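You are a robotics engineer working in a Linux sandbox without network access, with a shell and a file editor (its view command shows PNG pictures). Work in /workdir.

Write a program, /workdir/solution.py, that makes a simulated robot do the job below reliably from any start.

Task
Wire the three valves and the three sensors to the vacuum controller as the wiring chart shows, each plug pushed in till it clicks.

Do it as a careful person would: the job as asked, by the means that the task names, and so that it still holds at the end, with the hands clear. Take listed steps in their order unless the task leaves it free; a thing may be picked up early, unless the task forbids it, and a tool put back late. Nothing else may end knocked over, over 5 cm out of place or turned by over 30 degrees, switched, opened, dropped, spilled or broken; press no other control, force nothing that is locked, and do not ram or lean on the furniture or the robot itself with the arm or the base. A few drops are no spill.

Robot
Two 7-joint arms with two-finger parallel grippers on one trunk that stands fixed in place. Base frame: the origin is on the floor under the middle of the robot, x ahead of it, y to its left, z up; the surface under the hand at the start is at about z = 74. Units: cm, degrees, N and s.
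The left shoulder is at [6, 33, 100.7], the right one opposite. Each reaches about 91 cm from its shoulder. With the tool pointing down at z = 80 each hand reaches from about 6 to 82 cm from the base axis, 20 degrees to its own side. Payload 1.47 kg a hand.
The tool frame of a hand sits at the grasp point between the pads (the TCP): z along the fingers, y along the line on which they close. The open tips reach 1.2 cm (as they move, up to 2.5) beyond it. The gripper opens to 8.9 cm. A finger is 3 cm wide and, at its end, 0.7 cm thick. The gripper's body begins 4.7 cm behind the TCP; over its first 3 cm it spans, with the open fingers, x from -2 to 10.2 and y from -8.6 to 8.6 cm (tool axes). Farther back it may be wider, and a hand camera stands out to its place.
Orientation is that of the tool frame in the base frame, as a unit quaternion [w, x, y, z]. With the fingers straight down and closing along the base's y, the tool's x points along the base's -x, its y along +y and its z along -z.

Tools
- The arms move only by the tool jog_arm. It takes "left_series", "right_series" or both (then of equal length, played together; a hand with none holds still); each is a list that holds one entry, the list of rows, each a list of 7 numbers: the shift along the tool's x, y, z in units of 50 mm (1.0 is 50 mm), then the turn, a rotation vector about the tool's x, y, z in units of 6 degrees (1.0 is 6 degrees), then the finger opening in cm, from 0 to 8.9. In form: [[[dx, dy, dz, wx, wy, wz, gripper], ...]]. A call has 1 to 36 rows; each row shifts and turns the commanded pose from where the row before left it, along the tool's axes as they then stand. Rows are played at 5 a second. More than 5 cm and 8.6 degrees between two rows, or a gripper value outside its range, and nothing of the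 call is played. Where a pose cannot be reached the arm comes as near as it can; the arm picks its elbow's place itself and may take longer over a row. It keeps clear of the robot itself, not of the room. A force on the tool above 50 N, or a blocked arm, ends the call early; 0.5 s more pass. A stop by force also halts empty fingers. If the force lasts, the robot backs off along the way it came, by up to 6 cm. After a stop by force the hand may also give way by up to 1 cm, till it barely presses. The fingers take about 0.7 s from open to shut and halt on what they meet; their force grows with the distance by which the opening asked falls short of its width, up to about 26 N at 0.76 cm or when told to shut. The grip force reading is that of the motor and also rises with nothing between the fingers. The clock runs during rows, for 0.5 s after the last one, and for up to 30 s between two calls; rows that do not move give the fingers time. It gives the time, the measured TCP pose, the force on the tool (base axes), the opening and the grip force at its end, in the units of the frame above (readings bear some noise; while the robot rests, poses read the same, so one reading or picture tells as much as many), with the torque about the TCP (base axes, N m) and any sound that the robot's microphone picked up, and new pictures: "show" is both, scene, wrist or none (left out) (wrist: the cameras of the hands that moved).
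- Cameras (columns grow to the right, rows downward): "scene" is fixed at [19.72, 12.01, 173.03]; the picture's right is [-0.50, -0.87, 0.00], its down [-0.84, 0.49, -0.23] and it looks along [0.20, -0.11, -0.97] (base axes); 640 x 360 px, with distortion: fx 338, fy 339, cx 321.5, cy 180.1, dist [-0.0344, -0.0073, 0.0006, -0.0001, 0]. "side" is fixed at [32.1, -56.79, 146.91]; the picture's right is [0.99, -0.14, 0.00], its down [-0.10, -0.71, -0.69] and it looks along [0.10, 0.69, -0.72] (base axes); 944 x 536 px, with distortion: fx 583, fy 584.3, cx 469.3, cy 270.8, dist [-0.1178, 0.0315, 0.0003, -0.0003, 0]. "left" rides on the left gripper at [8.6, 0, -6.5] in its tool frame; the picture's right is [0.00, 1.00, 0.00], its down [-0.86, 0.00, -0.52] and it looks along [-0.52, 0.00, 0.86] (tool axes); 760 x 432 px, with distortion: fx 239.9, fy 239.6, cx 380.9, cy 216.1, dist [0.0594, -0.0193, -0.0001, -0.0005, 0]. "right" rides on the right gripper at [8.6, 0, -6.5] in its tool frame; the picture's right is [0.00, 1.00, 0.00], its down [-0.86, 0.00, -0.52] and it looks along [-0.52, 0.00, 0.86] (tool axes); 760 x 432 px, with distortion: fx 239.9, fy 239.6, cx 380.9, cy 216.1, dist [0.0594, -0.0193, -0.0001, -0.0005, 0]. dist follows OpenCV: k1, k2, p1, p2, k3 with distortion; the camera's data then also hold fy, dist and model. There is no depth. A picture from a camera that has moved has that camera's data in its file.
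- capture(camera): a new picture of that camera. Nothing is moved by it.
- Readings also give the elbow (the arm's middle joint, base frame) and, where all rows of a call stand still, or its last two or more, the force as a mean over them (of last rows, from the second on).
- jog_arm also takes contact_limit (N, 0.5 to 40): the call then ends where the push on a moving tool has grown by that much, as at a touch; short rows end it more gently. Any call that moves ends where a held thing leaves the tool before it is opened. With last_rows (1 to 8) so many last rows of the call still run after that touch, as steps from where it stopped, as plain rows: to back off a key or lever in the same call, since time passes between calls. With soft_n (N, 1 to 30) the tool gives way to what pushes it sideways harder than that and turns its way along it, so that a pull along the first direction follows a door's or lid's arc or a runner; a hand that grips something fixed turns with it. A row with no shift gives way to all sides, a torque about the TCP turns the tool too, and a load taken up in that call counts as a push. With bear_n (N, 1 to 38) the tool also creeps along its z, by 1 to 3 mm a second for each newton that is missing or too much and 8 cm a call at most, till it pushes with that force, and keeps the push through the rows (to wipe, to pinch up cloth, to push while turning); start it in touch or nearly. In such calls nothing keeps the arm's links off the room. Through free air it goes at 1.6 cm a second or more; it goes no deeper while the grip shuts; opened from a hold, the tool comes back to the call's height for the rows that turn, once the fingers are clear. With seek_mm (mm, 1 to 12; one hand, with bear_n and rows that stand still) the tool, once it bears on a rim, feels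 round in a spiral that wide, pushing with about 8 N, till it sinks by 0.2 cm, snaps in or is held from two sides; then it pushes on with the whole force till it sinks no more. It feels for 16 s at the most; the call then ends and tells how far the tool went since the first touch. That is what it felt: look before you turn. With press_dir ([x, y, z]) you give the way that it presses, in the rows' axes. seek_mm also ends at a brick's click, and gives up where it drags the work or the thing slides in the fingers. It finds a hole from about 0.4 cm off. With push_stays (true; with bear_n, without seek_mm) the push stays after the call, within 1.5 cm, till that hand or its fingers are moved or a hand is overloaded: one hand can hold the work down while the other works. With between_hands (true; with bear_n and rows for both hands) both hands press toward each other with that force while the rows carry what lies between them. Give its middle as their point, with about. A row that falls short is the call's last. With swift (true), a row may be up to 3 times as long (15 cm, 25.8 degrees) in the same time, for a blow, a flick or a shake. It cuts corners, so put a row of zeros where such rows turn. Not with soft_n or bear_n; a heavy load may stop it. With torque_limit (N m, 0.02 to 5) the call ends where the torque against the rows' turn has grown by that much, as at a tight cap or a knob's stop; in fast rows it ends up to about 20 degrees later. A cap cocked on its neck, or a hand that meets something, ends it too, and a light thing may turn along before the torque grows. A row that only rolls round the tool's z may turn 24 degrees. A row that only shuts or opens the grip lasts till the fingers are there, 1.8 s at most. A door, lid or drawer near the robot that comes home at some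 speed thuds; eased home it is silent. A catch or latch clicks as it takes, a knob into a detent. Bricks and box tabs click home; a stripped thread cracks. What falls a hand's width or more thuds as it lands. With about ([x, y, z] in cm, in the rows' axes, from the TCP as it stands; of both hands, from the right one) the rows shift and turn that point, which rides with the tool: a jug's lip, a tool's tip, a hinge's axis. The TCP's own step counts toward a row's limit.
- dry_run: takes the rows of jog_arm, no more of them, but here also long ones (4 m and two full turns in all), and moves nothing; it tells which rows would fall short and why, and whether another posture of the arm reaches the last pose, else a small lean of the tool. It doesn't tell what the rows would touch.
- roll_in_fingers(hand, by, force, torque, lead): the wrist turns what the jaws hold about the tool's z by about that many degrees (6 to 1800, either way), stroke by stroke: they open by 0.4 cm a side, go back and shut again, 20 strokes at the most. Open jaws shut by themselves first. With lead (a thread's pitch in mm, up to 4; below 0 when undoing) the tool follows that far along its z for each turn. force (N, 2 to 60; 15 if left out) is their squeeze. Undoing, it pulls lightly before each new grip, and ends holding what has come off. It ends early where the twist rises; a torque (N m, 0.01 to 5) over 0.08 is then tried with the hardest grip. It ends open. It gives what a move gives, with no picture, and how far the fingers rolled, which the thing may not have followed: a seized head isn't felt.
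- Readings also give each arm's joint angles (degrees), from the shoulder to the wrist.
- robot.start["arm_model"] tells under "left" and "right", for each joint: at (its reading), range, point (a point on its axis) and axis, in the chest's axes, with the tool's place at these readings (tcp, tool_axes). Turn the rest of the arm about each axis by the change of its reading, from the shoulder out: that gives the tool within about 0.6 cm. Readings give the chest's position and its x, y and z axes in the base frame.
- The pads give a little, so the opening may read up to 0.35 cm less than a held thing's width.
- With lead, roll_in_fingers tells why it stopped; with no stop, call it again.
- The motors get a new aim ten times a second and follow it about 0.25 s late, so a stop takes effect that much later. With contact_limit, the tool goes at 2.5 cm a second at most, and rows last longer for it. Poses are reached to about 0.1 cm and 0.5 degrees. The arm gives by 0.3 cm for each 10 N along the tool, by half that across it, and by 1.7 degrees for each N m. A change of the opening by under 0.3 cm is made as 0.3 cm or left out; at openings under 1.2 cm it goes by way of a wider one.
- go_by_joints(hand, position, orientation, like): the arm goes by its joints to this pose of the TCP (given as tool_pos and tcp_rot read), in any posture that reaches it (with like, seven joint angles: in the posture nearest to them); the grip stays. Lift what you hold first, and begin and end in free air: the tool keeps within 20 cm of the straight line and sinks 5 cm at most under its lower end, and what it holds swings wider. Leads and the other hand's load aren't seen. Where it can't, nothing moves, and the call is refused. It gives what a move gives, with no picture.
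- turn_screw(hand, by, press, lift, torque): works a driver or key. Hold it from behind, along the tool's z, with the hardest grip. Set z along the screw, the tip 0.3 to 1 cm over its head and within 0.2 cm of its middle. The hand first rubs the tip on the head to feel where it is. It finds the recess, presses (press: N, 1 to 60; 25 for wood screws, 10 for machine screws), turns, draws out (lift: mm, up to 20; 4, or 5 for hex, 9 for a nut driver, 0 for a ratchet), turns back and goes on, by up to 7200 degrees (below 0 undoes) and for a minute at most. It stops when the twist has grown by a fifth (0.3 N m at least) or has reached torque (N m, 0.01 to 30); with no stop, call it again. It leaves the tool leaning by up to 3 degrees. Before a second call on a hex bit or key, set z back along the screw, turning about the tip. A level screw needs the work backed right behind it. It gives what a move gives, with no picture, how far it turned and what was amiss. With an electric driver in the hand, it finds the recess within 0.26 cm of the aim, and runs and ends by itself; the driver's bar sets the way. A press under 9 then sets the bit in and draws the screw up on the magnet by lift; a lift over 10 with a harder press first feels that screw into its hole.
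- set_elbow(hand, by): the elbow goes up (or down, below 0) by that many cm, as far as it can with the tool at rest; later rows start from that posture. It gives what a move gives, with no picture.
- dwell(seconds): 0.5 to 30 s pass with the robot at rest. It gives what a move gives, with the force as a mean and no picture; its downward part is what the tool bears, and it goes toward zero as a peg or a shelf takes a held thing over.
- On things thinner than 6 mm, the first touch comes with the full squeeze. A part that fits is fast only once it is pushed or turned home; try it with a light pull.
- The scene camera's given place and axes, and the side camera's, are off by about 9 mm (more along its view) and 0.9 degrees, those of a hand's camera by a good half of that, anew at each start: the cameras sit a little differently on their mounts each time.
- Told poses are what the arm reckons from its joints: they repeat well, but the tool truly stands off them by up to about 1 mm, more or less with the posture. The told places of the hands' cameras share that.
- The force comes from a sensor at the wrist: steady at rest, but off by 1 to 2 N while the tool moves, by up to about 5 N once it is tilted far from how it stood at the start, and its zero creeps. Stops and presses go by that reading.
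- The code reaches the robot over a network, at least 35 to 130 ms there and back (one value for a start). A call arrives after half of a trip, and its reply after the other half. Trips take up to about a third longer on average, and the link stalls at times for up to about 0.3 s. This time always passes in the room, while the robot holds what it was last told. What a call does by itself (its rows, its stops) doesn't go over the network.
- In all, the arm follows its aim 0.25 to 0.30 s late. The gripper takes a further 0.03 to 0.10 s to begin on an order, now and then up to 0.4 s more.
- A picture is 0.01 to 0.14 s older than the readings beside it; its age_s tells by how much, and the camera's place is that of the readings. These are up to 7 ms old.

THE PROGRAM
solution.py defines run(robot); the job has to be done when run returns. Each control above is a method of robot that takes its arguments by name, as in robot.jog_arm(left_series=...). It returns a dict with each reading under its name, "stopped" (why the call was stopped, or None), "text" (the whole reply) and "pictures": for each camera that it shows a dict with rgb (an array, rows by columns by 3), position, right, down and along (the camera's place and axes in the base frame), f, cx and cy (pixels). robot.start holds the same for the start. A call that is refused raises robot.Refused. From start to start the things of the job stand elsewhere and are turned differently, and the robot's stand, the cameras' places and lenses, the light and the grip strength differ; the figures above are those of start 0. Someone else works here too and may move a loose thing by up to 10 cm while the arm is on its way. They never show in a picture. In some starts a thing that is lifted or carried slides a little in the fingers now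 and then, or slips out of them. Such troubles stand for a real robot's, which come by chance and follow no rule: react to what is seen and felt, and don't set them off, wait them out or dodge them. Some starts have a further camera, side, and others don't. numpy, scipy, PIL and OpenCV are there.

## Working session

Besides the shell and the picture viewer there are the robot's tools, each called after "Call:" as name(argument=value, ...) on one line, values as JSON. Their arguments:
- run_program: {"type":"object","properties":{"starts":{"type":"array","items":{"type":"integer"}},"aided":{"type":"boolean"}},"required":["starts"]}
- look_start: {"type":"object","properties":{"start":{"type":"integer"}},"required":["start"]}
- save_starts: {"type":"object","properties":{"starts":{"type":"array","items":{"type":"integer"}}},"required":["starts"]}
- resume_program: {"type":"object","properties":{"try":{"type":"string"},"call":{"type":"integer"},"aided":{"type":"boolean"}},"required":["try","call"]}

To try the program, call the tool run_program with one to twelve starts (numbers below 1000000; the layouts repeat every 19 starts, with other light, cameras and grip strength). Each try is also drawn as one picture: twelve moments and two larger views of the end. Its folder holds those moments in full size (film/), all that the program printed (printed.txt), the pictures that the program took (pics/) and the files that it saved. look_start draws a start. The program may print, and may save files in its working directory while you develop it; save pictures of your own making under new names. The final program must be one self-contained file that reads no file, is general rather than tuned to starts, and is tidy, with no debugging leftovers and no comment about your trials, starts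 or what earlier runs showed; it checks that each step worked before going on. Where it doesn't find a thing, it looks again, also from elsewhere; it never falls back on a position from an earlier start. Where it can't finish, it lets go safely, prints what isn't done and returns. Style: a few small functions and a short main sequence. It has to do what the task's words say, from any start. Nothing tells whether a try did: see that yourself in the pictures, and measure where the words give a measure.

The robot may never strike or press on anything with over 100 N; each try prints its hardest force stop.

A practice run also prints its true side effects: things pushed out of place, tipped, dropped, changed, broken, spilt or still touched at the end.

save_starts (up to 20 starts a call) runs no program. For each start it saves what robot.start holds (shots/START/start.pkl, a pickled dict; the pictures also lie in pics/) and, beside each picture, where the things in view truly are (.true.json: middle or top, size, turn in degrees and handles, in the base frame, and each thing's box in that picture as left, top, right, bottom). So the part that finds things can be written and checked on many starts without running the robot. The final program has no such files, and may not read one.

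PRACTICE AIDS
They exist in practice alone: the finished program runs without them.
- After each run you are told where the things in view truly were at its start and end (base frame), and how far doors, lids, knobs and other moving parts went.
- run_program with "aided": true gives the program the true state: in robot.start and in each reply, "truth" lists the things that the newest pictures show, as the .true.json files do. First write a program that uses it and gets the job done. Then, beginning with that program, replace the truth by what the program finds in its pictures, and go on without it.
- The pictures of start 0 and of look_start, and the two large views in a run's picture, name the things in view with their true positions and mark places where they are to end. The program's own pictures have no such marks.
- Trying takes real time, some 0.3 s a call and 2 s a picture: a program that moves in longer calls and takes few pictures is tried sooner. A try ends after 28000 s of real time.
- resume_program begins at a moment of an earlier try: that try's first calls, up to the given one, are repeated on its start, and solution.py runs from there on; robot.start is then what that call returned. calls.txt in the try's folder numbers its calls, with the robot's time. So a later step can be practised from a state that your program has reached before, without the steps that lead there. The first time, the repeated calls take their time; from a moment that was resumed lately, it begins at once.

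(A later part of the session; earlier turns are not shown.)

Call:
run_program(starts=[82,83,84,85,86,87,89,90,91,92,93,94])

```text
start 82: the program ran to its end; ended at 875 s after 454 calls; force stops 0; side effects: none; picture: runs/036_start82/film.png
truly, at the start (base frame, cm): orange lead middle [31.7, 7.1, 74.6]; orange plug middle [38.2, 14.0, 74.7], turned 122.0 degrees; orange plug middle [40.9, 9.6, 74.7], turned 119.0 degrees; orange lead middle [39.7, 18.7, 74.3]; orange plug middle [48.9, 20.8, 74.6], turned 88.0 degrees; orange plug middle [48.8, 16.2, 74.6], turned 88.0 degrees; orange lead middle [36.8, 31.1, 74.3]; orange plug middle [44.3, 36.9, 74.6], turned 114.0 degrees; orange plug middle [46.2, 32.7, 74.6], turned 114.0 degrees; blue lead middle [34.4, 7.0, 74.3]; blue plug middle [43.7, 4.6, 74.6], turned 62.0 degrees; blue plug middle [41.7, 0.5, 74.6], turned 60.0 degrees; blue lead middle [37.0, -10.3, 74.3]; blue plug middle [46.2, -7.1, 74.6], turned 96.0 degrees; blue plug middle [46.7, -11.7, 74.6], turned 95.0 degrees; blue lead middle [38.9, -17.8, 74.3]
truly, at the end (base frame, cm): orange lead middle [43.2, 14.9, 76.1]; orange plug middle [51.8, 21.8, 77.6], turned 90.0 degrees; orange plug middle [51.7, 7.9, 77.5], turned 91.0 degrees; orange lead middle [43.0, 20.9, 75.9]; orange plug middle [51.8, 26.5, 77.6], turned 90.0 degrees; orange plug middle [51.7, 15.5, 77.6], turned 90.0 degrees; orange lead middle [44.0, 21.4, 76.7]; orange plug middle [51.6, 31.2, 77.7], turned 91.0 degrees; orange plug middle [51.7, 11.7, 77.6], turned 89.0 degrees; blue lead middle [44.0, -5.1, 76.4]; blue plug middle [52.0, 4.1, 77.6], turned 90.0 degrees; blue plug middle [52.0, -14.5, 77.6], turned 90.0 degrees; blue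 lead middle [42.9, -4.7, 76.0]; blue plug middle [52.0, 0.3, 77.6], turned 90.0 degrees; blue plug middle [52.0, -9.8, 77.6], turned 90.0 degrees; blue lead middle [43.4, -11.3, 76.4]
The valves are wired
The sensors are wired

start 83: the program ran to its end; ended at 872 s after 436 calls; force stops 0; side effects: none; picture: runs/036_start83/film.png
truly, at the start (base frame, cm): orange lead middle [46.0, 15.1, 74.3]; orange plug middle [54.7, 18.7, 74.6], turned 98.0 degrees; orange plug middle [55.4, 14.2, 74.6], turned 98.0 degrees; orange lead middle [41.6, 27.4, 74.3]; orange plug middle [50.8, 29.6, 74.6], turned 90.0 degrees; orange plug middle [50.8, 25.0, 74.6], turned 90.0 degrees; orange lead middle [42.7, 38.1, 74.3]; orange plug middle [52.2, 38.2, 74.6], turned 77.0 degrees; orange plug middle [51.2, 33.7, 74.6], turned 77.0 degrees; blue lead middle [47.2, 6.5, 74.3]; blue plug middle [56.3, 10.0, 74.6], turned 97.0 degrees; blue plug middle [56.9, 5.4, 74.6], turned 97.0 degrees; blue lead middle [38.0, -0.5, 74.3]; blue plug middle [47.6, 1.1, 74.6], turned 86.0 degrees; blue plug middle [47.3, -3.5, 74.6], turned 86.0 degrees; blue lead middle [49.6, -18.8, 74.3]
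truly, at the end (base frame, cm): orange lead middle [53.2, 20.0, 76.2]; orange plug middle [61.8, 26.8, 77.6], turned 90.0 degrees; orange plug middle [61.6, 12.9, 77.6], turned 90.0 degrees; orange lead middle [52.9, 25.9, 75.9]; orange plug middle [61.7, 31.5, 77.6], turned 90.0 degrees; orange plug middle [61.6, 20.5, 77.6], turned 90.0 degrees; orange lead middle [54.0, 26.5, 76.8]; orange plug middle [61.7, 36.2, 77.7], turned 91.0 degrees; orange plug middle [61.6, 16.8, 77.6], turned 89.0 degrees; blue lead middle [54.0, -0.2, 76.1]; blue plug middle [61.9, 9.1, 77.6], turned 91.0 degrees; blue plug middle [62.0, -9.5, 77.6], turned 90.0 degrees; blue lead middle [52.8, 0.3, 76.0]; blue plug middle [61.9, 5.3, 77.6], turned 90.0 degrees; blue plug middle [61.9, -4.8, 77.6], turned 90.0 degrees; blue lead middle [53.4, -6.3, 76.2]
The valves are wired
The sensors are wired

start 84: the program ran to its end; ended at 822 s after 445 calls; force stops 0; side effects: none; picture: runs/036_start84/film.png
truly, at the start (base frame, cm): orange lead middle [34.4, -3.2, 74.3]; orange plug middle [43.9, -2.7, 74.6], turned 79.0 degrees; orange plug middle [43.0, -7.2, 74.6], turned 79.0 degrees; orange lead middle [35.0, 8.8, 74.5]; orange plug middle [44.1, 7.9, 74.6], turned 70.0 degrees; orange plug middle [43.5, 4.4, 74.6], turned 75.0 degrees; orange lead middle [34.8, 12.3, 74.3]; orange plug middle [42.5, 17.7, 74.6], turned 115.0 degrees; orange plug middle [43.7, 14.9, 74.6], turned 119.0 degrees; blue lead middle [35.5, -18.0, 74.3]; blue plug middle [42.5, -12.1, 74.6], turned 111.0 degrees; blue plug middle [45.8, -16.6, 74.6], turned 107.0 degrees; blue lead middle [35.0, -20.5, 74.6]; blue plug middle [44.6, -21.8, 74.7], turned 70.0 degrees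; blue plug middle [43.1, -25.7, 74.6], turned 70.0 degrees; blue lead middle [27.8, -34.7, 74.3]
truly, at the end (base frame, cm): orange lead middle [43.1, -0.1, 76.1]; orange plug middle [51.7, 6.8, 77.5], turned 91.0 degrees; orange plug middle [51.6, -7.1, 77.6], turned 90.0 degrees; orange lead middle [42.9, 6.0, 75.9]; orange plug middle [51.7, 11.5, 77.6], turned 90.0 degrees; orange plug middle [51.7, 0.5, 77.6], turned 90.0 degrees; orange lead middle [44.1, 6.5, 76.7]; orange plug middle [51.7, 16.2, 77.7], turned 91.0 degrees; orange plug middle [51.7, -3.3, 77.5], turned 89.0 degrees; blue lead middle [44.0, -20.1, 76.3]; blue plug middle [52.0, -10.9, 77.6], turned 91.0 degrees; blue plug middle [52.0, -29.5, 77.6], turned 90.0 degrees; blue lead middle [42.9, -19.8, 76.0]; blue plug middle [51.9, -14.7, 77.6], turned 90.0 degrees; blue plug middle [52.0, -24.8, 77.6], turned 90.0 degrees; blue lead middle [43.4, -26.3, 76.4]
The valves are wired
The sensors are wired

start 85: the program ran to its end; ended at 913 s after 486 calls; force stops 0; side effects: none; picture: runs/036_start85/film.png
truly, at the start (base frame, cm): orange lead middle [37.0, -5.0, 74.3]; orange plug middle [46.1, -2.4, 74.6], turned 92.0 degrees; orange plug middle [46.3, -7.0, 74.6], turned 92.0 degrees; orange lead middle [37.6, 4.5, 74.3]; orange plug middle [46.1, 8.8, 74.6], turned 103.0 degrees; orange plug middle [47.1, 4.3, 74.6], turned 103.0 degrees; orange lead middle [41.7, 24.9, 74.3]; orange plug middle [50.6, 21.7, 74.6], turned 56.0 degrees; orange plug middle [48.0, 17.8, 74.6], turned 56.0 degrees; blue lead middle [39.0, -11.9, 74.3]; blue plug middle [48.7, -10.6, 74.6], turned 84.0 degrees; blue plug middle [48.2, -15.2, 74.6], turned 84.0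 degrees; blue lead middle [43.4, -19.5, 74.3]; blue plug middle [53.1, -19.2, 74.6], turned 79.0 degrees; blue plug middle [52.1, -23.7, 74.6], turned 79.0 degrees; blue lead middle [45.8, -33.7, 74.3]
truly, at the end (base frame, cm): orange lead middle [48.2, 0.0, 76.2]; orange plug middle [56.8, 6.8, 77.6], turned 90.0 degrees; orange plug middle [56.7, -7.0, 77.6], turned 89.0 degrees; orange lead middle [48.0, 6.0, 76.0]; orange plug middle [56.8, 11.5, 77.6], turned 90.0 degrees; orange plug middle [56.8, 0.5, 77.6], turned 90.0 degrees; orange lead middle [49.1, 6.4, 76.6]; orange plug middle [56.7, 16.2, 77.6], turned 90.0 degrees; orange plug middle [56.8, -3.2, 77.5], turned 89.0 degrees; blue lead middle [48.9, -20.2, 76.5]; blue plug middle [57.0, -10.9, 77.6], turned 90.0 degrees; blue plug middle [57.0, -29.4, 77.6], turned 89.0 degrees; blue lead middle [48.0, -19.9, 75.8]; blue plug middle [56.9, -14.7, 77.6], turned 90.0 degrees; blue plug middle [57.0, -24.8, 77.6], turned 90.0 degrees; blue lead middle [48.4, -26.3, 76.5]
The valves are wired
The sensors are wired

start 86: the program ran to its end; ended at 1835 s after 1036 calls; force stops 0; side effects: none; picture: runs/036_start86/film.png
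truly, at the start (base frame, cm): orange lead middle [39.8, 20.1, 74.3]; orange plug middle [48.9, 17.3, 74.6], turned 60.0 degrees; orange plug middle [46.5, 13.5, 74.6], turned 60.0 degrees; orange lead middle [39.7, 27.0, 74.3]; orange plug middle [49.1, 26.9, 74.6], turned 76.0 degrees; orange plug middle [48.0, 22.4, 74.6], turned 71.0 degrees; orange lead middle [41.9, 33.9, 74.3]; orange plug middle [51.2, 35.4, 74.6], turned 85.0 degrees; orange plug middle [50.8, 30.8, 74.6], turned 85.0 degrees; blue lead middle [40.1, 5.3, 74.3]; blue plug middle [49.2, 8.8, 74.6], turned 97.0 degrees; blue plug middle [49.8, 4.2, 74.6], turned 97.0 degrees; blue lead middle [36.0, -4.3, 74.3]; blue plug middle [44.8, -0.2, 74.6], turned 102.0 degrees; blue plug middle [45.8, -4.7, 74.6], turned 102.0 degrees; blue lead middle [40.2, -13.7, 74.3]
truly, at the end (base frame, cm): orange lead middle [39.8, 20.1, 74.3]; orange plug middle [48.9, 17.3, 74.6], turned 60.0 degrees; orange plug middle [46.5, 13.5, 74.7], turned 60.0 degrees; orange lead middle [44.8, 35.2, 75.2]; orange plug middle [56.7, 36.2, 77.5], turned 89.0 degrees; orange plug middle [45.3, 24.3, 74.7], turned 19.0 degrees; orange lead middle [47.9, 25.9, 76.1]; orange plug middle [56.7, 31.5, 77.6], turned 91.0 degrees; orange plug middle [56.8, 20.5, 77.6], turned 90.0 degrees; blue lead middle [48.9, -0.1, 76.3]; blue plug middle [57.0, 9.1, 77.6], turned 91.0 degrees; blue plug middle [57.0, -9.5, 77.6], turned 90.0 degrees; blue lead middle [47.9, 0.2, 76.0]; blue plug middle [57.0, 5.3, 77.6], turned 90.0 degrees; blue plug middle [57.0, -4.8, 77.6], turned 90.0 degrees; blue lead middle [48.4, -6.3, 76.4]
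The valves are not wired: 3 of their 6 plugs are not in
The sensors are wired

start 87: the program ran to its end; ended at 889 s after 473 calls; force stops 0; side effects: none; picture: runs/036_start87/film.png
truly, at the start (base frame, cm): orange lead middle [33.2, 1.1, 74.3]; orange plug middle [40.0, 7.8, 74.6], turned 122.0 degrees; orange plug middle [42.2, 3.7, 74.6], turned 122.0 degrees; orange lead middle [31.1, 12.8, 74.3]; orange plug middle [39.1, 18.0, 74.6], turned 109.0 degrees; orange plug middle [40.6, 13.7, 74.6], turned 109.0 degrees; orange lead middle [23.8, 23.9, 74.3]; orange plug middle [33.3, 24.5, 74.6], turned 80.0 degrees; orange plug middle [32.4, 20.0, 74.6], turned 80.0 degrees; blue lead middle [30.9, -9.1, 74.8]; blue plug middle [39.6, -5.0, 74.6], turned -58.0 degrees; blue plug middle [39.7, -8.2, 74.7], turned -94.0 degrees; blue lead middle [26.0, -12.5, 74.3]; blue plug middle [35.7, -11.2, 74.6], turned 84.0 degrees; blue plug middle [35.1, -15.8, 74.6], turned 84.0 degrees; blue lead middle [31.5, -29.6, 74.3]
truly, at the end (base frame, cm): orange lead middle [38.2, 9.9, 76.1]; orange plug middle [46.8, 16.8, 77.6], turned 90.0 degrees; orange plug middle [46.8, 2.9, 77.5], turned 90.0 degrees; orange lead middle [38.0, 15.9, 75.9]; orange plug middle [46.8, 21.5, 77.6], turned 90.0 degrees; orange plug middle [46.8, 10.5, 77.6], turned 90.0 degrees; orange lead middle [39.1, 16.4, 76.7]; orange plug middle [46.8, 26.2, 77.6], turned 90.0 degrees; orange plug middle [46.7, 6.8, 77.6], turned 89.0 degrees; blue lead middle [39.4, -10.9, 76.0]; blue plug middle [47.0, -19.5, 77.6], turned -89.0 degrees; blue plug middle [46.9, -0.9, 77.6], turned -89.0 degrees; blue lead middle [38.0, -9.7, 75.8]; blue plug middle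 [47.0, -4.7, 77.6], turned 90.0 degrees; blue plug middle [47.0, -14.8, 77.6], turned 90.0 degrees; blue lead middle [38.5, -16.3, 76.3]
The valves are wired
The sensors are wired

start 89: the program ran to its end; ended at 840 s after 462 calls; force stops 0; side effects: none; picture: runs/036_start89/film.png
truly, at the start (base frame, cm): orange lead middle [36.4, 10.4, 74.3]; orange plug middle [45.7, 12.0, 74.6], turned 87.0 degrees; orange plug middle [45.5, 7.4, 74.6], turned 86.0 degrees; orange lead middle [35.8, 17.7, 74.3]; orange plug middle [44.9, 20.4, 74.6], turned 93.0 degrees; orange plug middle [45.1, 15.8, 74.6], turned 93.0 degrees; orange lead middle [31.1, 28.0, 74.3]; orange plug middle [39.7, 32.1, 74.6], turned 101.0 degrees; orange plug middle [40.6, 27.6, 74.6], turned 101.0 degrees; blue lead middle [38.5, 3.8, 74.3]; blue plug middle [48.3, 3.1, 74.6], turned 72.0 degrees; blue plug middle [46.8, -1.3, 74.6], turned 72.0 degrees; blue lead middle [31.7, -9.3, 74.3]; blue plug middle [40.5, -5.4, 74.6], turned 100.0 degrees; blue plug middle [41.4, -9.9, 74.6], turned 100.0 degrees; blue lead middle [36.5, -23.4, 74.3]
truly, at the end (base frame, cm): orange lead middle [43.2, 14.9, 76.2]; orange plug middle [51.8, 21.8, 77.6], turned 91.0 degrees; orange plug middle [51.7, 7.9, 77.6], turned 89.0 degrees; orange lead middle [43.0, 21.1, 75.9]; orange plug middle [51.8, 26.5, 77.6], turned 90.0 degrees; orange plug middle [51.7, 15.5, 77.5], turned 89.0 degrees; orange lead middle [44.1, 21.4, 76.6]; orange plug middle [51.8, 31.2, 77.6], turned 90.0 degrees; orange plug middle [51.8, 11.7, 77.6], turned 90.0 degrees; blue lead middle [43.9, -5.2, 76.3]; blue plug middle [51.9, 4.1, 77.6], turned 91.0 degrees; blue plug middle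 [52.0, -14.5, 77.6], turned 90.0 degrees; blue lead middle [42.9, -4.8, 76.0]; blue plug middle [51.9, 0.3, 77.6], turned 90.0 degrees; blue plug middle [52.0, -9.8, 77.6], turned 90.0 degrees; blue lead middle [43.4, -11.3, 76.3]
The valves are wired
The sensors are wired

start 90: the program ran to its end; ended at 893 s after 465 calls; force stops 0; side effects: none; picture: runs/036_start90/film.png
truly, at the start (base frame, cm): orange lead middle [46.7, -1.4, 74.3]; orange plug middle [55.0, 3.2, 74.6], turned 105.0 degrees; orange plug middle [56.2, -1.2, 74.6], turned 105.0 degrees; orange lead middle [47.1, 13.7, 74.3]; orange plug middle [56.5, 13.1, 74.6], turned 72.0 degrees; orange plug middle [55.1, 8.7, 74.6], turned 72.0 degrees; orange lead middle [47.3, 26.1, 74.3]; orange plug middle [56.6, 27.9, 74.6], turned 87.0 degrees; orange plug middle [56.3, 23.3, 74.6], turned 87.0 degrees; blue lead middle [46.3, -8.5, 74.3]; blue plug middle [55.6, -5.4, 74.6], turned 95.0 degrees; blue plug middle [55.9, -10.0, 74.6], turned 95.0 degrees; blue lead middle [40.7, -14.5, 74.3]; blue plug middle [50.1, -16.9, 74.6], turned 62.0 degrees; blue plug middle [48.0, -21.0, 74.6], turned 62.0 degrees; blue lead middle [43.4, -25.5, 74.3]
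truly, at the end (base frame, cm): orange lead middle [53.2, 4.9, 76.2]; orange plug middle [61.8, 11.8, 77.6], turned 90.0 degrees; orange plug middle [61.7, -2.1, 77.6], turned 90.0 degrees; orange lead middle [53.0, 10.9, 75.9]; orange plug middle [61.7, 16.5, 77.6], turned 90.0 degrees; orange plug middle [61.8, 5.5, 77.6], turned 90.0 degrees; orange lead middle [54.1, 11.5, 76.7]; orange plug middle [61.7, 21.2, 77.7], turned 91.0 degrees; orange plug middle [61.7, 1.8, 77.6], turned 89.0 degrees; blue lead middle [53.9, -15.1, 76.5]; blue plug middle [62.0, -5.9, 77.6], turned 90.0 degrees; blue plug middle [61.9, -24.5, 77.6], turned 90.0 degrees; blue lead middle [52.9, -14.7, 75.9]; blue plug middle [61.9, -9.7, 77.6], turned 90.0 degrees; blue plug middle [62.0, -19.8, 77.6], turned 90.0 degrees; blue lead middle [53.4, -21.3, 76.5]
The valves are wired
The sensors are wired

start 91: the program ran to its end; ended at 995 s after 492 calls; force stops 0; side effects: none; picture: runs/036_start91/film.png
truly, at the start (base frame, cm): orange lead middle [48.4, -3.8, 74.3]; orange plug middle [57.4, -0.7, 74.6], turned 95.0 degrees; orange plug middle [57.8, -5.3, 74.6], turned 95.0 degrees; orange lead middle [38.8, 5.8, 74.3]; orange plug middle [48.2, 5.0, 74.6], turned 71.0 degrees; orange plug middle [46.8, 0.7, 74.6], turned 71.0 degrees; orange lead middle [47.7, 8.5, 74.3]; orange plug middle [56.5, 10.4, 74.6], turned 97.0 degrees; orange plug middle [57.1, 5.8, 74.6], turned 97.0 degrees; blue lead middle [46.0, -14.0, 74.3]; blue plug middle [55.2, -10.9, 74.6], turned 95.0 degrees; blue plug middle [55.6, -15.5, 74.6], turned 95.0 degrees; blue lead middle [42.6, -20.2, 74.3]; blue plug middle [52.3, -19.1, 74.6], turned 83.0 degrees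; blue plug middle [51.7, -23.7, 74.6], turned 83.0 degrees; blue lead middle [38.9, -33.1, 74.3]
truly, at the end (base frame, cm): orange lead middle [54.1, 6.4, 76.3]; orange plug middle [61.7, 16.2, 77.6], turned 90.0 degrees; orange plug middle [61.7, -3.2, 77.6], turned 89.0 degrees; orange lead middle [53.2, -0.5, 76.6]; orange plug middle [61.7, 6.8, 77.6], turned 90.0 degrees; orange plug middle [61.8, -7.1, 77.6], turned 90.0 degrees; orange lead middle [53.0, 6.8, 76.0]; orange plug middle [61.6, 11.5, 77.6], turned 91.0 degrees; orange plug middle [61.7, 0.5, 77.6], turned 89.0 degrees; blue lead middle [53.9, -20.2, 76.5]; blue plug middle [61.9, -10.9, 77.6], turned 91.0 degrees; blue plug middle [62.0, -29.5, 77.6], turned 90.0 degrees; blue lead middle [52.9, -19.7, 76.0]; blue plug middle [61.9, -14.7, 77.6], turned 90.0 degrees; blue plug middle [62.0, -24.8, 77.6], turned 90.0 degrees; blue lead middle [53.4, -26.2, 76.5]
The valves are wired
The sensors are wired

start 92: the program ran to its end; ended at 909 s after 480 calls; force stops 0; side effects: none; picture: runs/036_start92/film.png
truly, at the start (base frame, cm): orange lead middle [29.0, 6.3, 74.3]; orange plug middle [37.8, 2.7, 74.6], turned 54.0 degrees; orange plug middle [35.1, -0.9, 74.6], turned 54.0 degrees; orange lead middle [26.7, 11.0, 74.5]; orange plug middle [36.0, 11.8, 74.6], turned 82.0 degrees; orange plug middle [35.7, 8.4, 74.7], turned 84.0 degrees; orange lead middle [28.0, 21.4, 74.3]; orange plug middle [37.0, 24.2, 74.6], turned 93.0 degrees; orange plug middle [37.3, 19.6, 74.6], turned 93.0 degrees; blue lead middle [26.2, -8.0, 74.3]; blue plug middle [35.8, -5.4, 74.6], turned 96.0 degrees; blue plug middle [35.4, -9.4, 74.6], turned 96.0 degrees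; blue lead middle [23.2, -17.0, 74.4]; blue plug middle [32.3, -16.3, 74.6], turned -81.0 degrees; blue plug middle [31.6, -20.5, 74.8], turned -119.0 degrees; blue lead middle [31.8, -28.0, 74.3]
truly, at the end (base frame, cm): orange lead middle [38.2, 4.8, 76.2]; orange plug middle [46.7, 11.8, 77.6], turned 91.0 degrees; orange plug middle [46.8, -2.1, 77.6], turned 90.0 degrees; orange lead middle [37.9, 10.9, 75.9]; orange plug middle [46.7, 16.5, 77.6], turned 90.0 degrees; orange plug middle [46.7, 5.5, 77.6], turned 89.0 degrees; orange lead middle [39.1, 11.4, 76.7]; orange plug middle [46.7, 21.2, 77.6], turned 90.0 degrees; orange plug middle [46.8, 1.7, 77.5], turned 89.0 degrees; blue lead middle [39.4, -15.5, 75.6]; blue plug middle [46.9, -5.9, 77.6], turned 91.0 degrees; blue plug middle [46.9, -24.5, 77.6], turned 89.0 degrees; blue lead middle [38.0, -15.4, 76.2]; blue plug middle [47.0, -19.8, 77.6], turned -90.0 degrees; blue plug middle [47.0, -9.7, 77.6], turned -89.0 degrees; blue lead middle [38.4, -21.3, 76.4]
The valves are wired
The sensors are wired

start 93: the program ran to its end; ended at 981 s after 496 calls; force stops 0; side effects: none; picture: runs/036_start93/film.png
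truly, at the start (base frame, cm): orange lead middle [32.7, 7.1, 74.3]; orange plug middle [41.9, 9.4, 74.6], turned 90.0 degrees; orange plug middle [41.9, 4.8, 74.6], turned 90.0 degrees; orange lead middle [25.3, 16.3, 74.3]; orange plug middle [34.7, 16.8, 74.6], turned 79.0 degrees; orange plug middle [33.9, 12.3, 74.6], turned 79.0 degrees; orange lead middle [28.7, 22.8, 74.3]; orange plug middle [37.8, 25.4, 74.6], turned 92.0 degrees; orange plug middle [37.9, 20.8, 74.6], turned 92.0 degrees; blue lead middle [25.9, -0.8, 74.3]; blue plug middle [35.4, 1.0, 74.6], turned 87.0 degrees; blue plug middle [35.2, -3.6, 74.6], turned 87.0 degrees; blue lead middle [29.6, -12.3, 74.3]; blue plug middle [39.1, -10.1, 74.6], turned 89.0 degrees; blue plug middle [39.0, -14.7, 74.6], turned 89.0 degrees; blue lead middle [24.8, -21.3, 74.3]
truly, at the end (base frame, cm): orange lead middle [38.2, 9.8, 75.9]; orange plug middle [46.6, 16.8, 77.6], turned 91.0 degrees; orange plug middle [46.7, 3.0, 77.6], turned 89.0 degrees; orange lead middle [37.8, 15.9, 76.2]; orange plug middle [46.7, 21.5, 77.5], turned 89.0 degrees; orange plug middle [46.7, 10.5, 77.6], turned 90.0 degrees; orange lead middle [39.2, 16.5, 76.3]; orange plug middle [46.8, 26.2, 77.6], turned 91.0 degrees; orange plug middle [46.8, 6.7, 77.6], turned 89.0 degrees; blue lead middle [39.0, -10.1, 76.3]; blue plug middle [46.9, -0.9, 77.6], turned 91.0 degrees; blue plug middle [47.0, -19.5, 77.6], turned 90.0 degrees; blue lead middle [37.9, -9.8, 76.0]; blue plug middle [47.0, -4.7, 77.6], turned 90.0 degrees; blue plug middle [47.0, -14.8, 77.6], turned 90.0 degrees; blue lead middle [38.4, -16.3, 76.4]
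The valves are wired
The sensors are wired

start 94: the program ran to its end; ended at 2483 s after 1168 calls; force stops 1, the hardest at 50 N; side effects: none; picture: runs/036_start94/film.png
truly, at the start (base frame, cm): orange lead middle [37.8, 11.5, 74.3]; orange plug middle [47.2, 12.9, 74.6], turned 85.0 degrees; orange plug middle [46.8, 8.3, 74.6], turned 85.0 degrees; orange lead middle [28.4, 19.8, 74.3]; orange plug middle [37.8, 20.9, 74.7], turned 82.0 degrees; orange plug middle [37.3, 16.3, 74.6], turned 82.0 degrees; orange lead middle [34.0, 24.4, 74.4]; orange plug middle [41.3, 30.3, 74.6], turned 115.0 degrees; orange plug middle [43.3, 26.2, 74.6], turned 115.0 degrees; blue lead middle [32.3, 2.1, 74.3]; blue plug middle [41.6, 4.8, 74.6], turned 92.0 degrees; blue plug middle [41.8, 0.2, 74.6], turned 93.0 degrees; blue lead middle [31.1, -9.3, 74.3]; blue plug middle [40.7, -7.8, 74.6], turned 86.0 degrees; blue plug middle [40.3, -12.4, 74.6], turned 86.0 degrees; blue lead middle [33.6, -20.5, 74.3]
truly, at the end (base frame, cm): orange lead middle [43.3, 14.7, 75.6]; orange plug middle [51.7, 21.8, 77.5], turned 92.0 degrees; orange plug middle [51.6, 8.0, 77.5], turned 89.0 degrees; orange lead middle [42.0, 17.7, 77.4]; orange plug middle [43.4, 18.2, 75.1], turned -130.0 degrees; orange plug middle [51.6, 15.5, 77.7], turned 91.0 degrees; orange lead middle [43.8, 21.2, 77.0]; orange plug middle [51.3, 31.1, 77.6], turned 92.0 degrees; orange plug middle [51.6, 11.8, 77.6], turned 88.0 degrees; blue lead middle [44.0, -5.1, 76.3]; blue plug middle [52.0, 4.1, 77.6], turned 90.0 degrees; blue plug middle [52.0, -14.5, 77.6], turned 90.0 degrees; blue lead middle [42.9, -4.7, 76.0]; blue plug middle [52.0, 0.3, 77.6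], turned 90.0 degrees; blue plug middle [52.0, -9.8, 77.6], turned 90.0 degrees; blue lead middle [43.4, -11.3, 76.4]
The valves are not wired: 2 of their 6 plugs are not in
The sensors are wired
```

View /workdir/runs/036_start86/film.png

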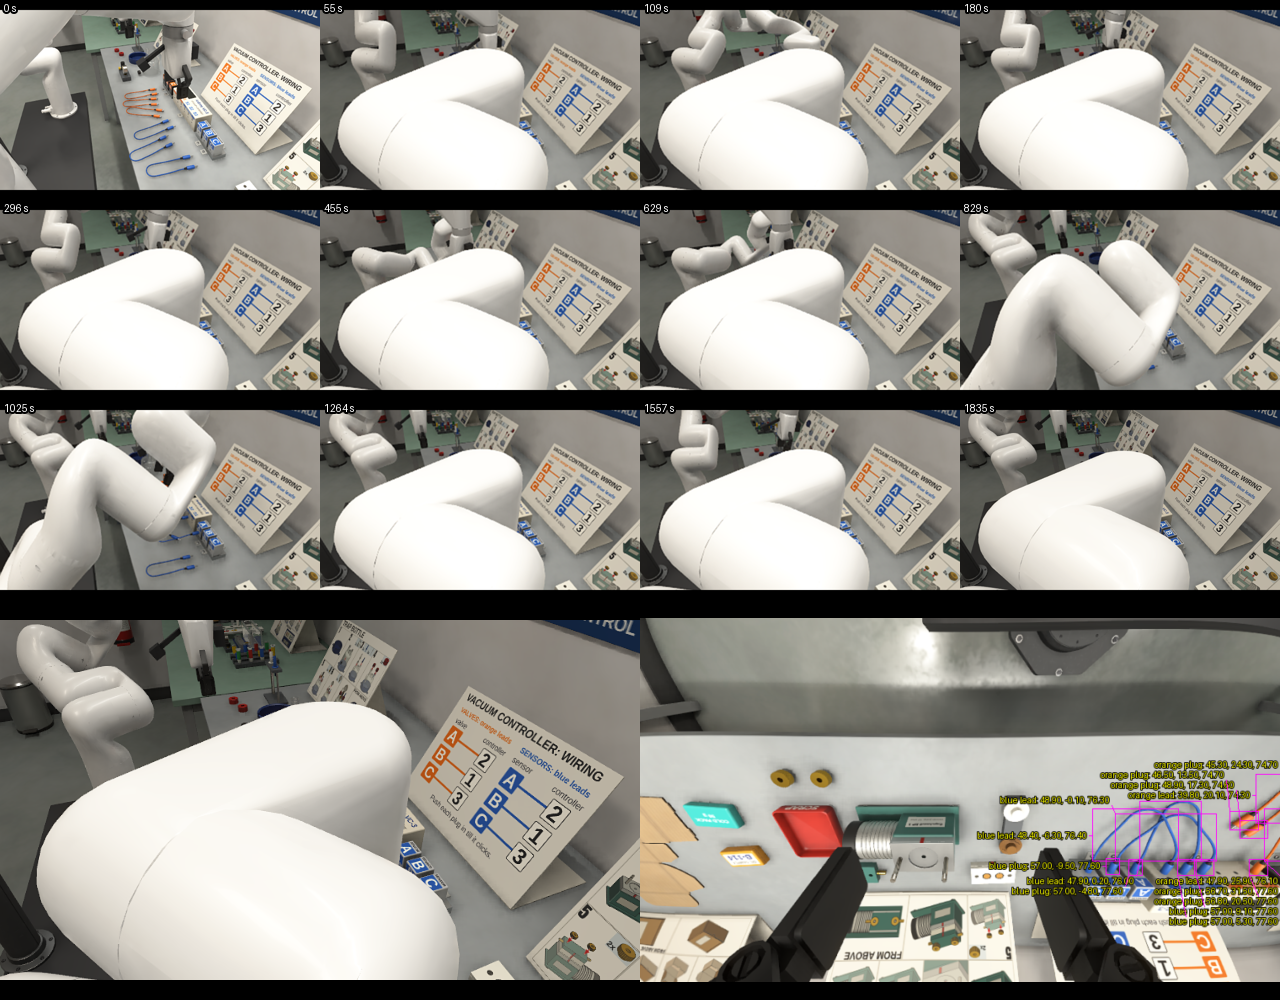

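```bash
cd /workdir; ls runs/036_start86/pics | head -100 | tr '\n' ' '; ls runs/036_start86/pics | wc -l; cat runs/036_start86/printed.txt; cat recs.py
```

```text
000_left.json 000_left.png 000_right.json 000_right.png 000_scene.json 000_scene.png 000_side.json 000_side.png 010_left.json 010_left.png 013_left.json 013_left.png 015_left.json 015_left.png 017_left.json 017_left.png 020_left.json 020_left.png 022_left.json 022_left.png 035_left.json 035_left.png 043_left.json 043_left.png 045_left.json 045_left.png 059_left.json 059_left.png 079_left.json 079_left.png 081_left.json 081_left.png 094_left.json 094_left.png 1005_left.json 1005_left.png 1007_left.json 1007_left.png 1019_left.json 1019_left.png 1021_left.json 1021_left.png 1034_left.json 1034_left.png 1036_left.json 1036_left.png 1048_left.json 1048_left.png 1050_left.json 1050_left.png 1062_left.json 1062_left.png 1064_left.json 1064_left.png 1076_left.json 1076_left.png 1078_left.json 1078_left.png 1090_left.json 1090_left.png 1099_right.json 1099_right.png 115_left.json 115_left.png 118_left.json 118_left.png 137_left.json 137_left.png 139_left.json 139_left.png 151_left.json 151_left.png 168_left.json 168_left.png 170_left.json 170_left.png 184_left.json 184_left.png 186_left.json 186_left.png 198_left.json 198_left.png 200_left.json 200_left.png 213_left.json 213_left.png 215_left.json 215_left.png 228_left.json 228_left.png 230_left.json 230_left.png 243_left.json 243_left.png 245_left.json 245_left.png 272_left.json 272_left.png 274_left.json 274_left.png 282
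The valves are not wired: 3 of their 6 plugs are not in
The sensors are wired
import sys, pickle, cv2, numpy as np
def load(run):
    out=[]
    with open('/workdir/runs/%s/recs.pkl'%run,'rb') as f:
        while True:
            try: r=pickle.load(f)
            except EOFError: break
            r['pic']['rgb']=cv2.imdecode(r['jpg'],1)[:,:,::-1]
            out.append(r)
    return out
if __name__=='__main__':
    # recs.py run cols scale [crop] names...
    run,cols,sc=sys.argv[1],int(sys.argv[2]),float(sys.argv[3])
    R=load(run); keys=sys.argv[4:]
    crop=None
    if keys and keys[0].startswith('crop'):
        crop=[int(x) for x in keys[0][5:].split(',')]; keys=keys[1:]
    ims=[]
    for r in R:
        if any((k.isdigit() and int(r['name'][:3])==int(k)) or (not k.isdigit() and k in r['name']) for k in keys):
            im=r['pic']['rgb'][:,:,::-1]
            if crop: im=im[crop[1]:crop[3],crop[0]:crop[2]]
            im=cv2.resize(np.ascontiguousarray(im),None,fx=sc,fy=sc,interpolation=cv2.INTER_AREA if sc<1 else cv2.INTER_CUBIC)
            cv2.putText(im,r['name'],(5,15),0,.5,(0,255,255),1); ims.append(im)
    while len(ims)%cols: ims.append(np.zeros_like(ims[0]))
    cv2.imwrite('/workdir/v/z.png',np.vstack([np.hstack(ims[i:i+cols]) for i in range(0,len(ims),cols)]))
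```

```bash
cd /workdir; cat > pm.py <<'EOF'
import sys, cv2, numpy as np, glob, os
run, cols, sc = sys.argv[1], int(sys.argv[2]), float(sys.argv[3]); ims=[]
for k in sys.argv[4:]:
    f=glob.glob('/workdir/runs/%s/pics/%03d_*.png'%(run,int(k)))[0]
    im=cv2.resize(cv2.imread(f),None,fx=sc,fy=sc,interpolation=cv2.INTER_AREA)
    cv2.putText(im,os.path.basename(f),(5,15),0,.5,(0,255,255),1); ims.append(im)
while len(ims)%cols: ims.append(np.zeros_like(ims[0]))
cv2.imwrite('/workdir/v/z.png',np.vstack([np.hstack(ims[i:i+cols]) for i in range(0,len(ims),cols)]))
EOF
ls runs/036_start86/pics/*.png | xargs -n1 basename | sort -n | sed 's/.png//' | tr '\n' ' '; python3 pm.py 036_start86 3 0.85 43 79 115 137 139 151 168 170 184 186 243 245
```

```text
000_left 000_right 000_scene 000_side 010_left 013_left 015_left 017_left 020_left 022_left 035_left 043_left 045_left 059_left 079_left 081_left 094_left 115_left 118_left 137_left 139_left 151_left 168_left 170_left 184_left 186_left 198_left 200_left 213_left 215_left 228_left 230_left 243_left 245_left 272_left 274_left 287_left 289_left 302_left 304_left 317_left 319_left 331_left 333_left 345_left 347_left 360_left 362_left 374_left 377_left 389_left 391_left 404_left 406_left 418_left 420_left 433_left 435_left 448_left 450_left 462_left 464_left 477_left 482_right 484_right 486_right 488_right 490_right 492_right 502_right 508_right 510_right 522_right 541_right 543_right 554_right 574_right 576_right 587_right 606_right 608_right 625_right 627_right 638_right 658_right 660_right 676_right 678_right 695_right 697_right 707_right 728_right 730_right 747_right 749_right 765_right 767_right 778_right 797_right 805_left 807_left 820_left 822_left 834_left 836_left 848_left 850_left 863_left 865_left 877_left 879_left 891_left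 893_left 905_left 907_left 919_left 922_left 934_left 936_left 948_left 950_left 962_left 964_left 977_left 979_left 991_left 993_left 1005_left 1007_left 1019_left 1021_left 1034_left 1036_left 1048_left 1050_left 1062_left 1064_left 1076_left 1078_left 1090_left 1099_right 
```

View /workdir/v/z.png

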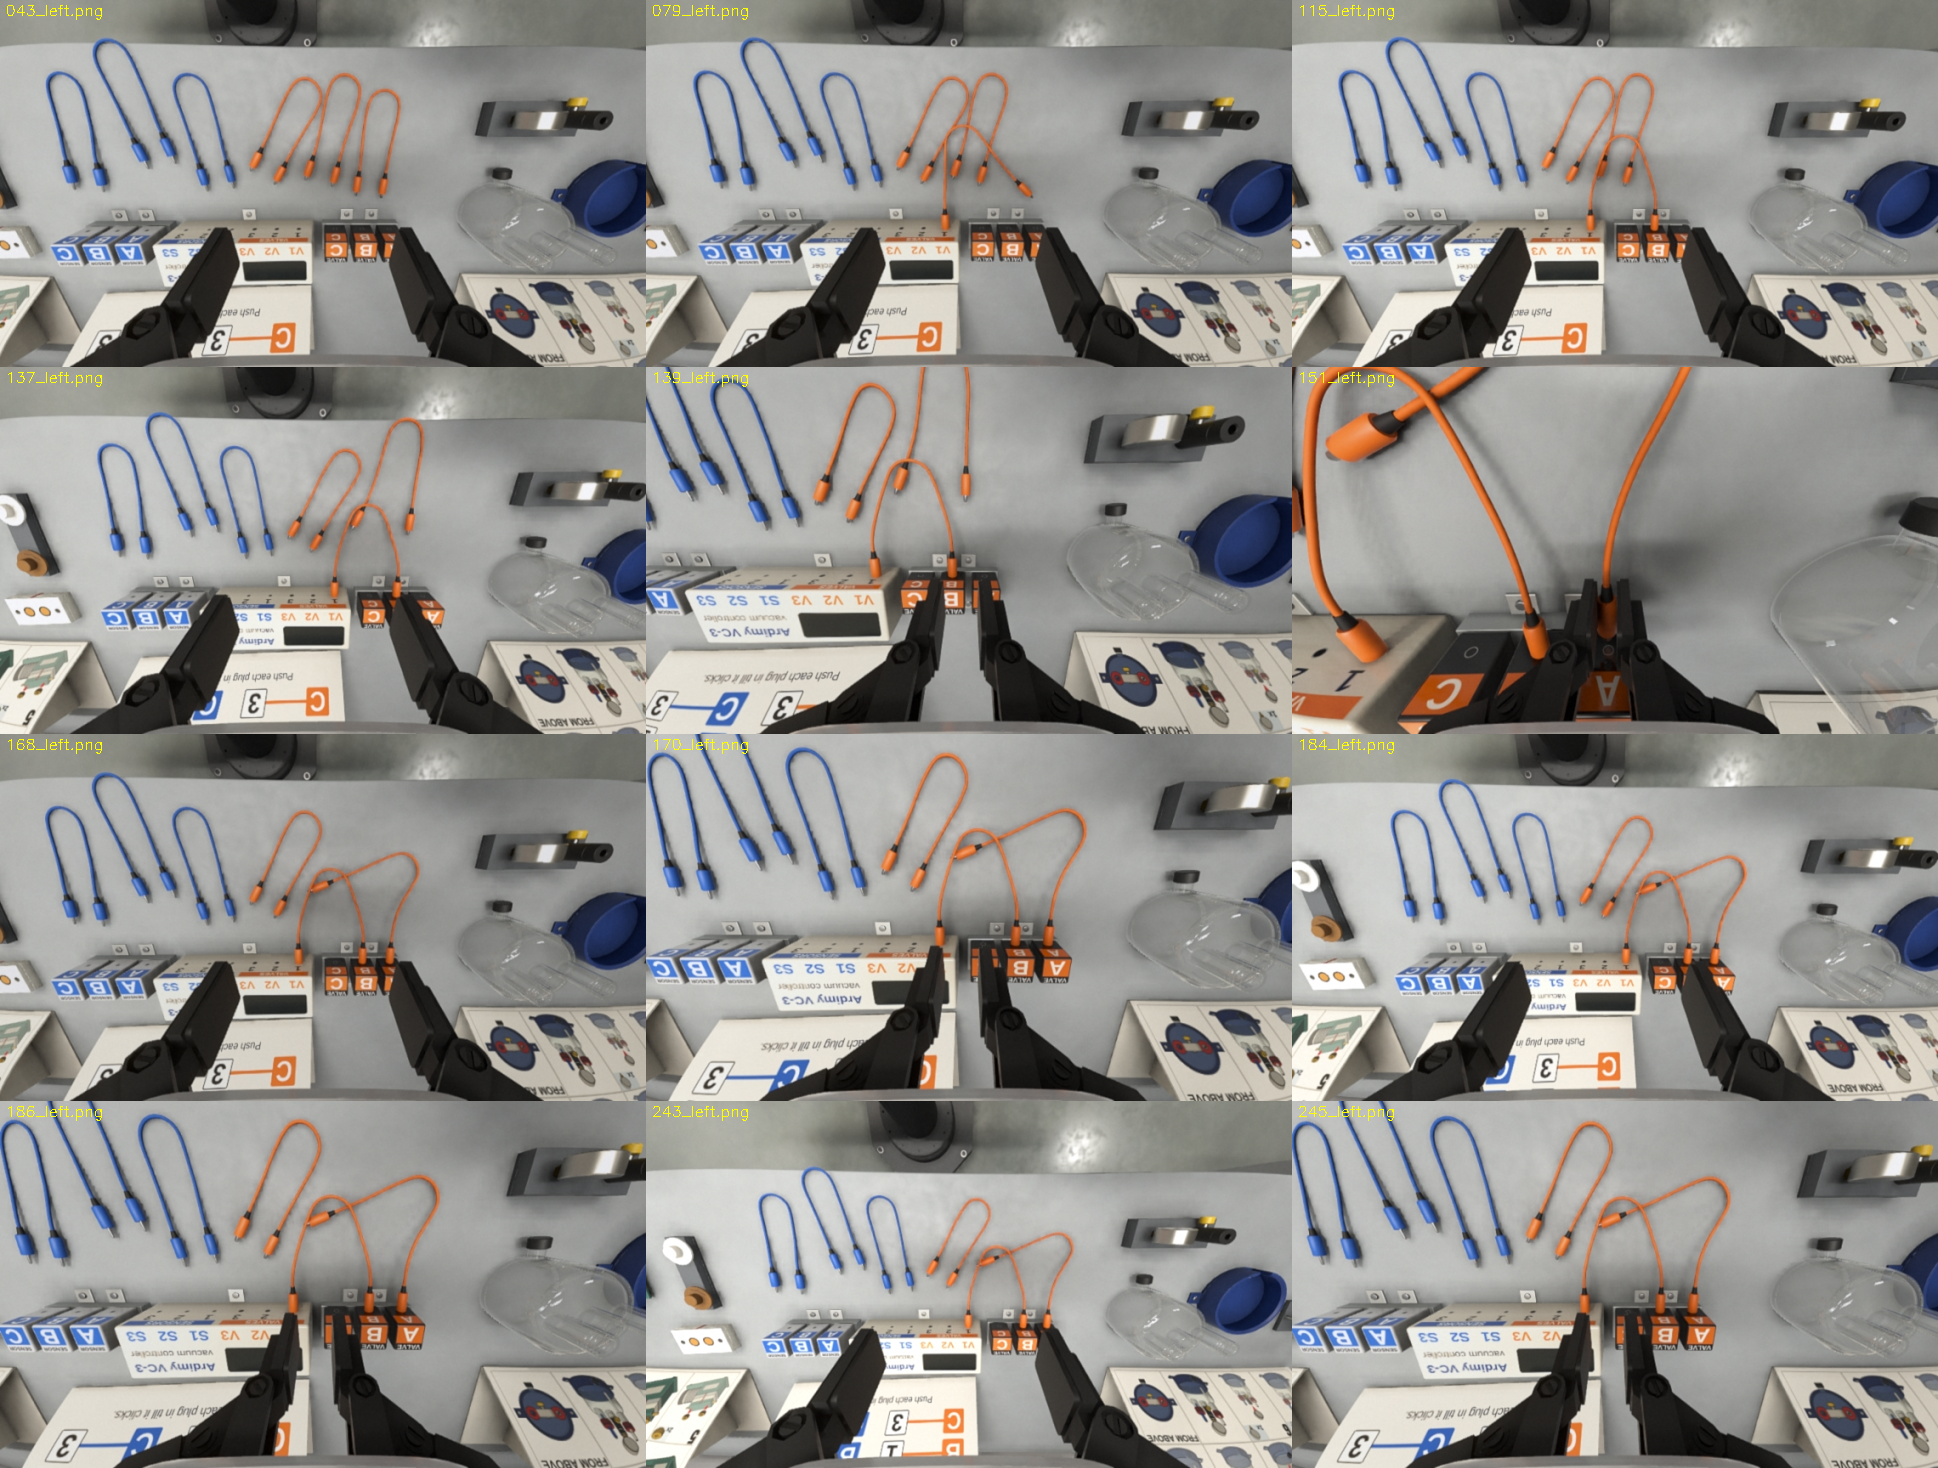

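```bash
cd /workdir; sed -n 168,200p runs/036_start86/calls.txt | tr '\n' ';'; echo; ls runs/036_start94/pics/*.png | xargs -n1 basename | sort -n | sed 's/.png//;s/_left//' | tr '\n' ' '; cat runs/036_start94/printed.txt
```

```text
168 321.9 s jog_arm;169 324.0 s jog_arm;170 325.0 s jog_arm;171 326.6 s jog_arm;172 327.5 s jog_arm;173 328.7 s jog_arm;174 330.0 s jog_arm;175 331.2 s jog_arm;176 333.8 s jog_arm;177 335.0 s go_by_joints;178 337.6 s jog_arm;179 338.0 s capture;180 340.3 s jog_arm;181 340.7 s capture;182 343.4 s jog_arm;183 344.6 s jog_arm;184 345.8 s jog_arm;185 347.4 s jog_arm;186 348.5 s jog_arm;187 349.7 s jog_arm;188 352.5 s jog_arm;189 353.7 s jog_arm;190 356.4 s jog_arm;191 357.7 s go_by_joints;192 359.7 s jog_arm;193 360.1 s capture;194 362.7 s jog_arm;195 363.2 s capture;196 366.0 s jog_arm;197 367.0 s jog_arm;198 368.2 s jog_arm;199 369.6 s jog_arm;200 370.7 s jog_arm;
000 000_right 000_scene 000_side 010 013 015 017 020 022 034 042 045 060 083 085 098 116 119 131 150 152 164 180 182 201 203 215 233 235 252 255 272 274 287 289 303 305 323 325 339 341 358 360 379 381 398 400 417 419 432 434 451 453 467 469 486 488 505 507 523 525 542 544 561 563 575 577 590 595_right 597_right 599_right 601_right 603_right 605_right 615_right 621_right 623_right 633_right 654_right 656_right 666_right 687_right 690_right 701_right 722_right 724_right 735_right 754_right 756_right 767_right 784_right 786_right 796_right 815_right 823 825 841 843 854 871 875 881 883 899 901 918 920 936 938 955 957 973 975 987 989 1006 1008 1024 1026 1042 1044 1058 1060 1076 1078 1094 1096 1117 1119 1141 1143 1165 1167 1177 1179 1196 1198 1228 1236_right The valves are not wired: 2 of their 6 plugs are not in
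The sensors are wired
```

```bash
cd /workdir; python3 pm.py 036_start94 3 0.85 42 83 116 150 180 201 233 252 323 451 823 1228
```

```text
(no output)
```

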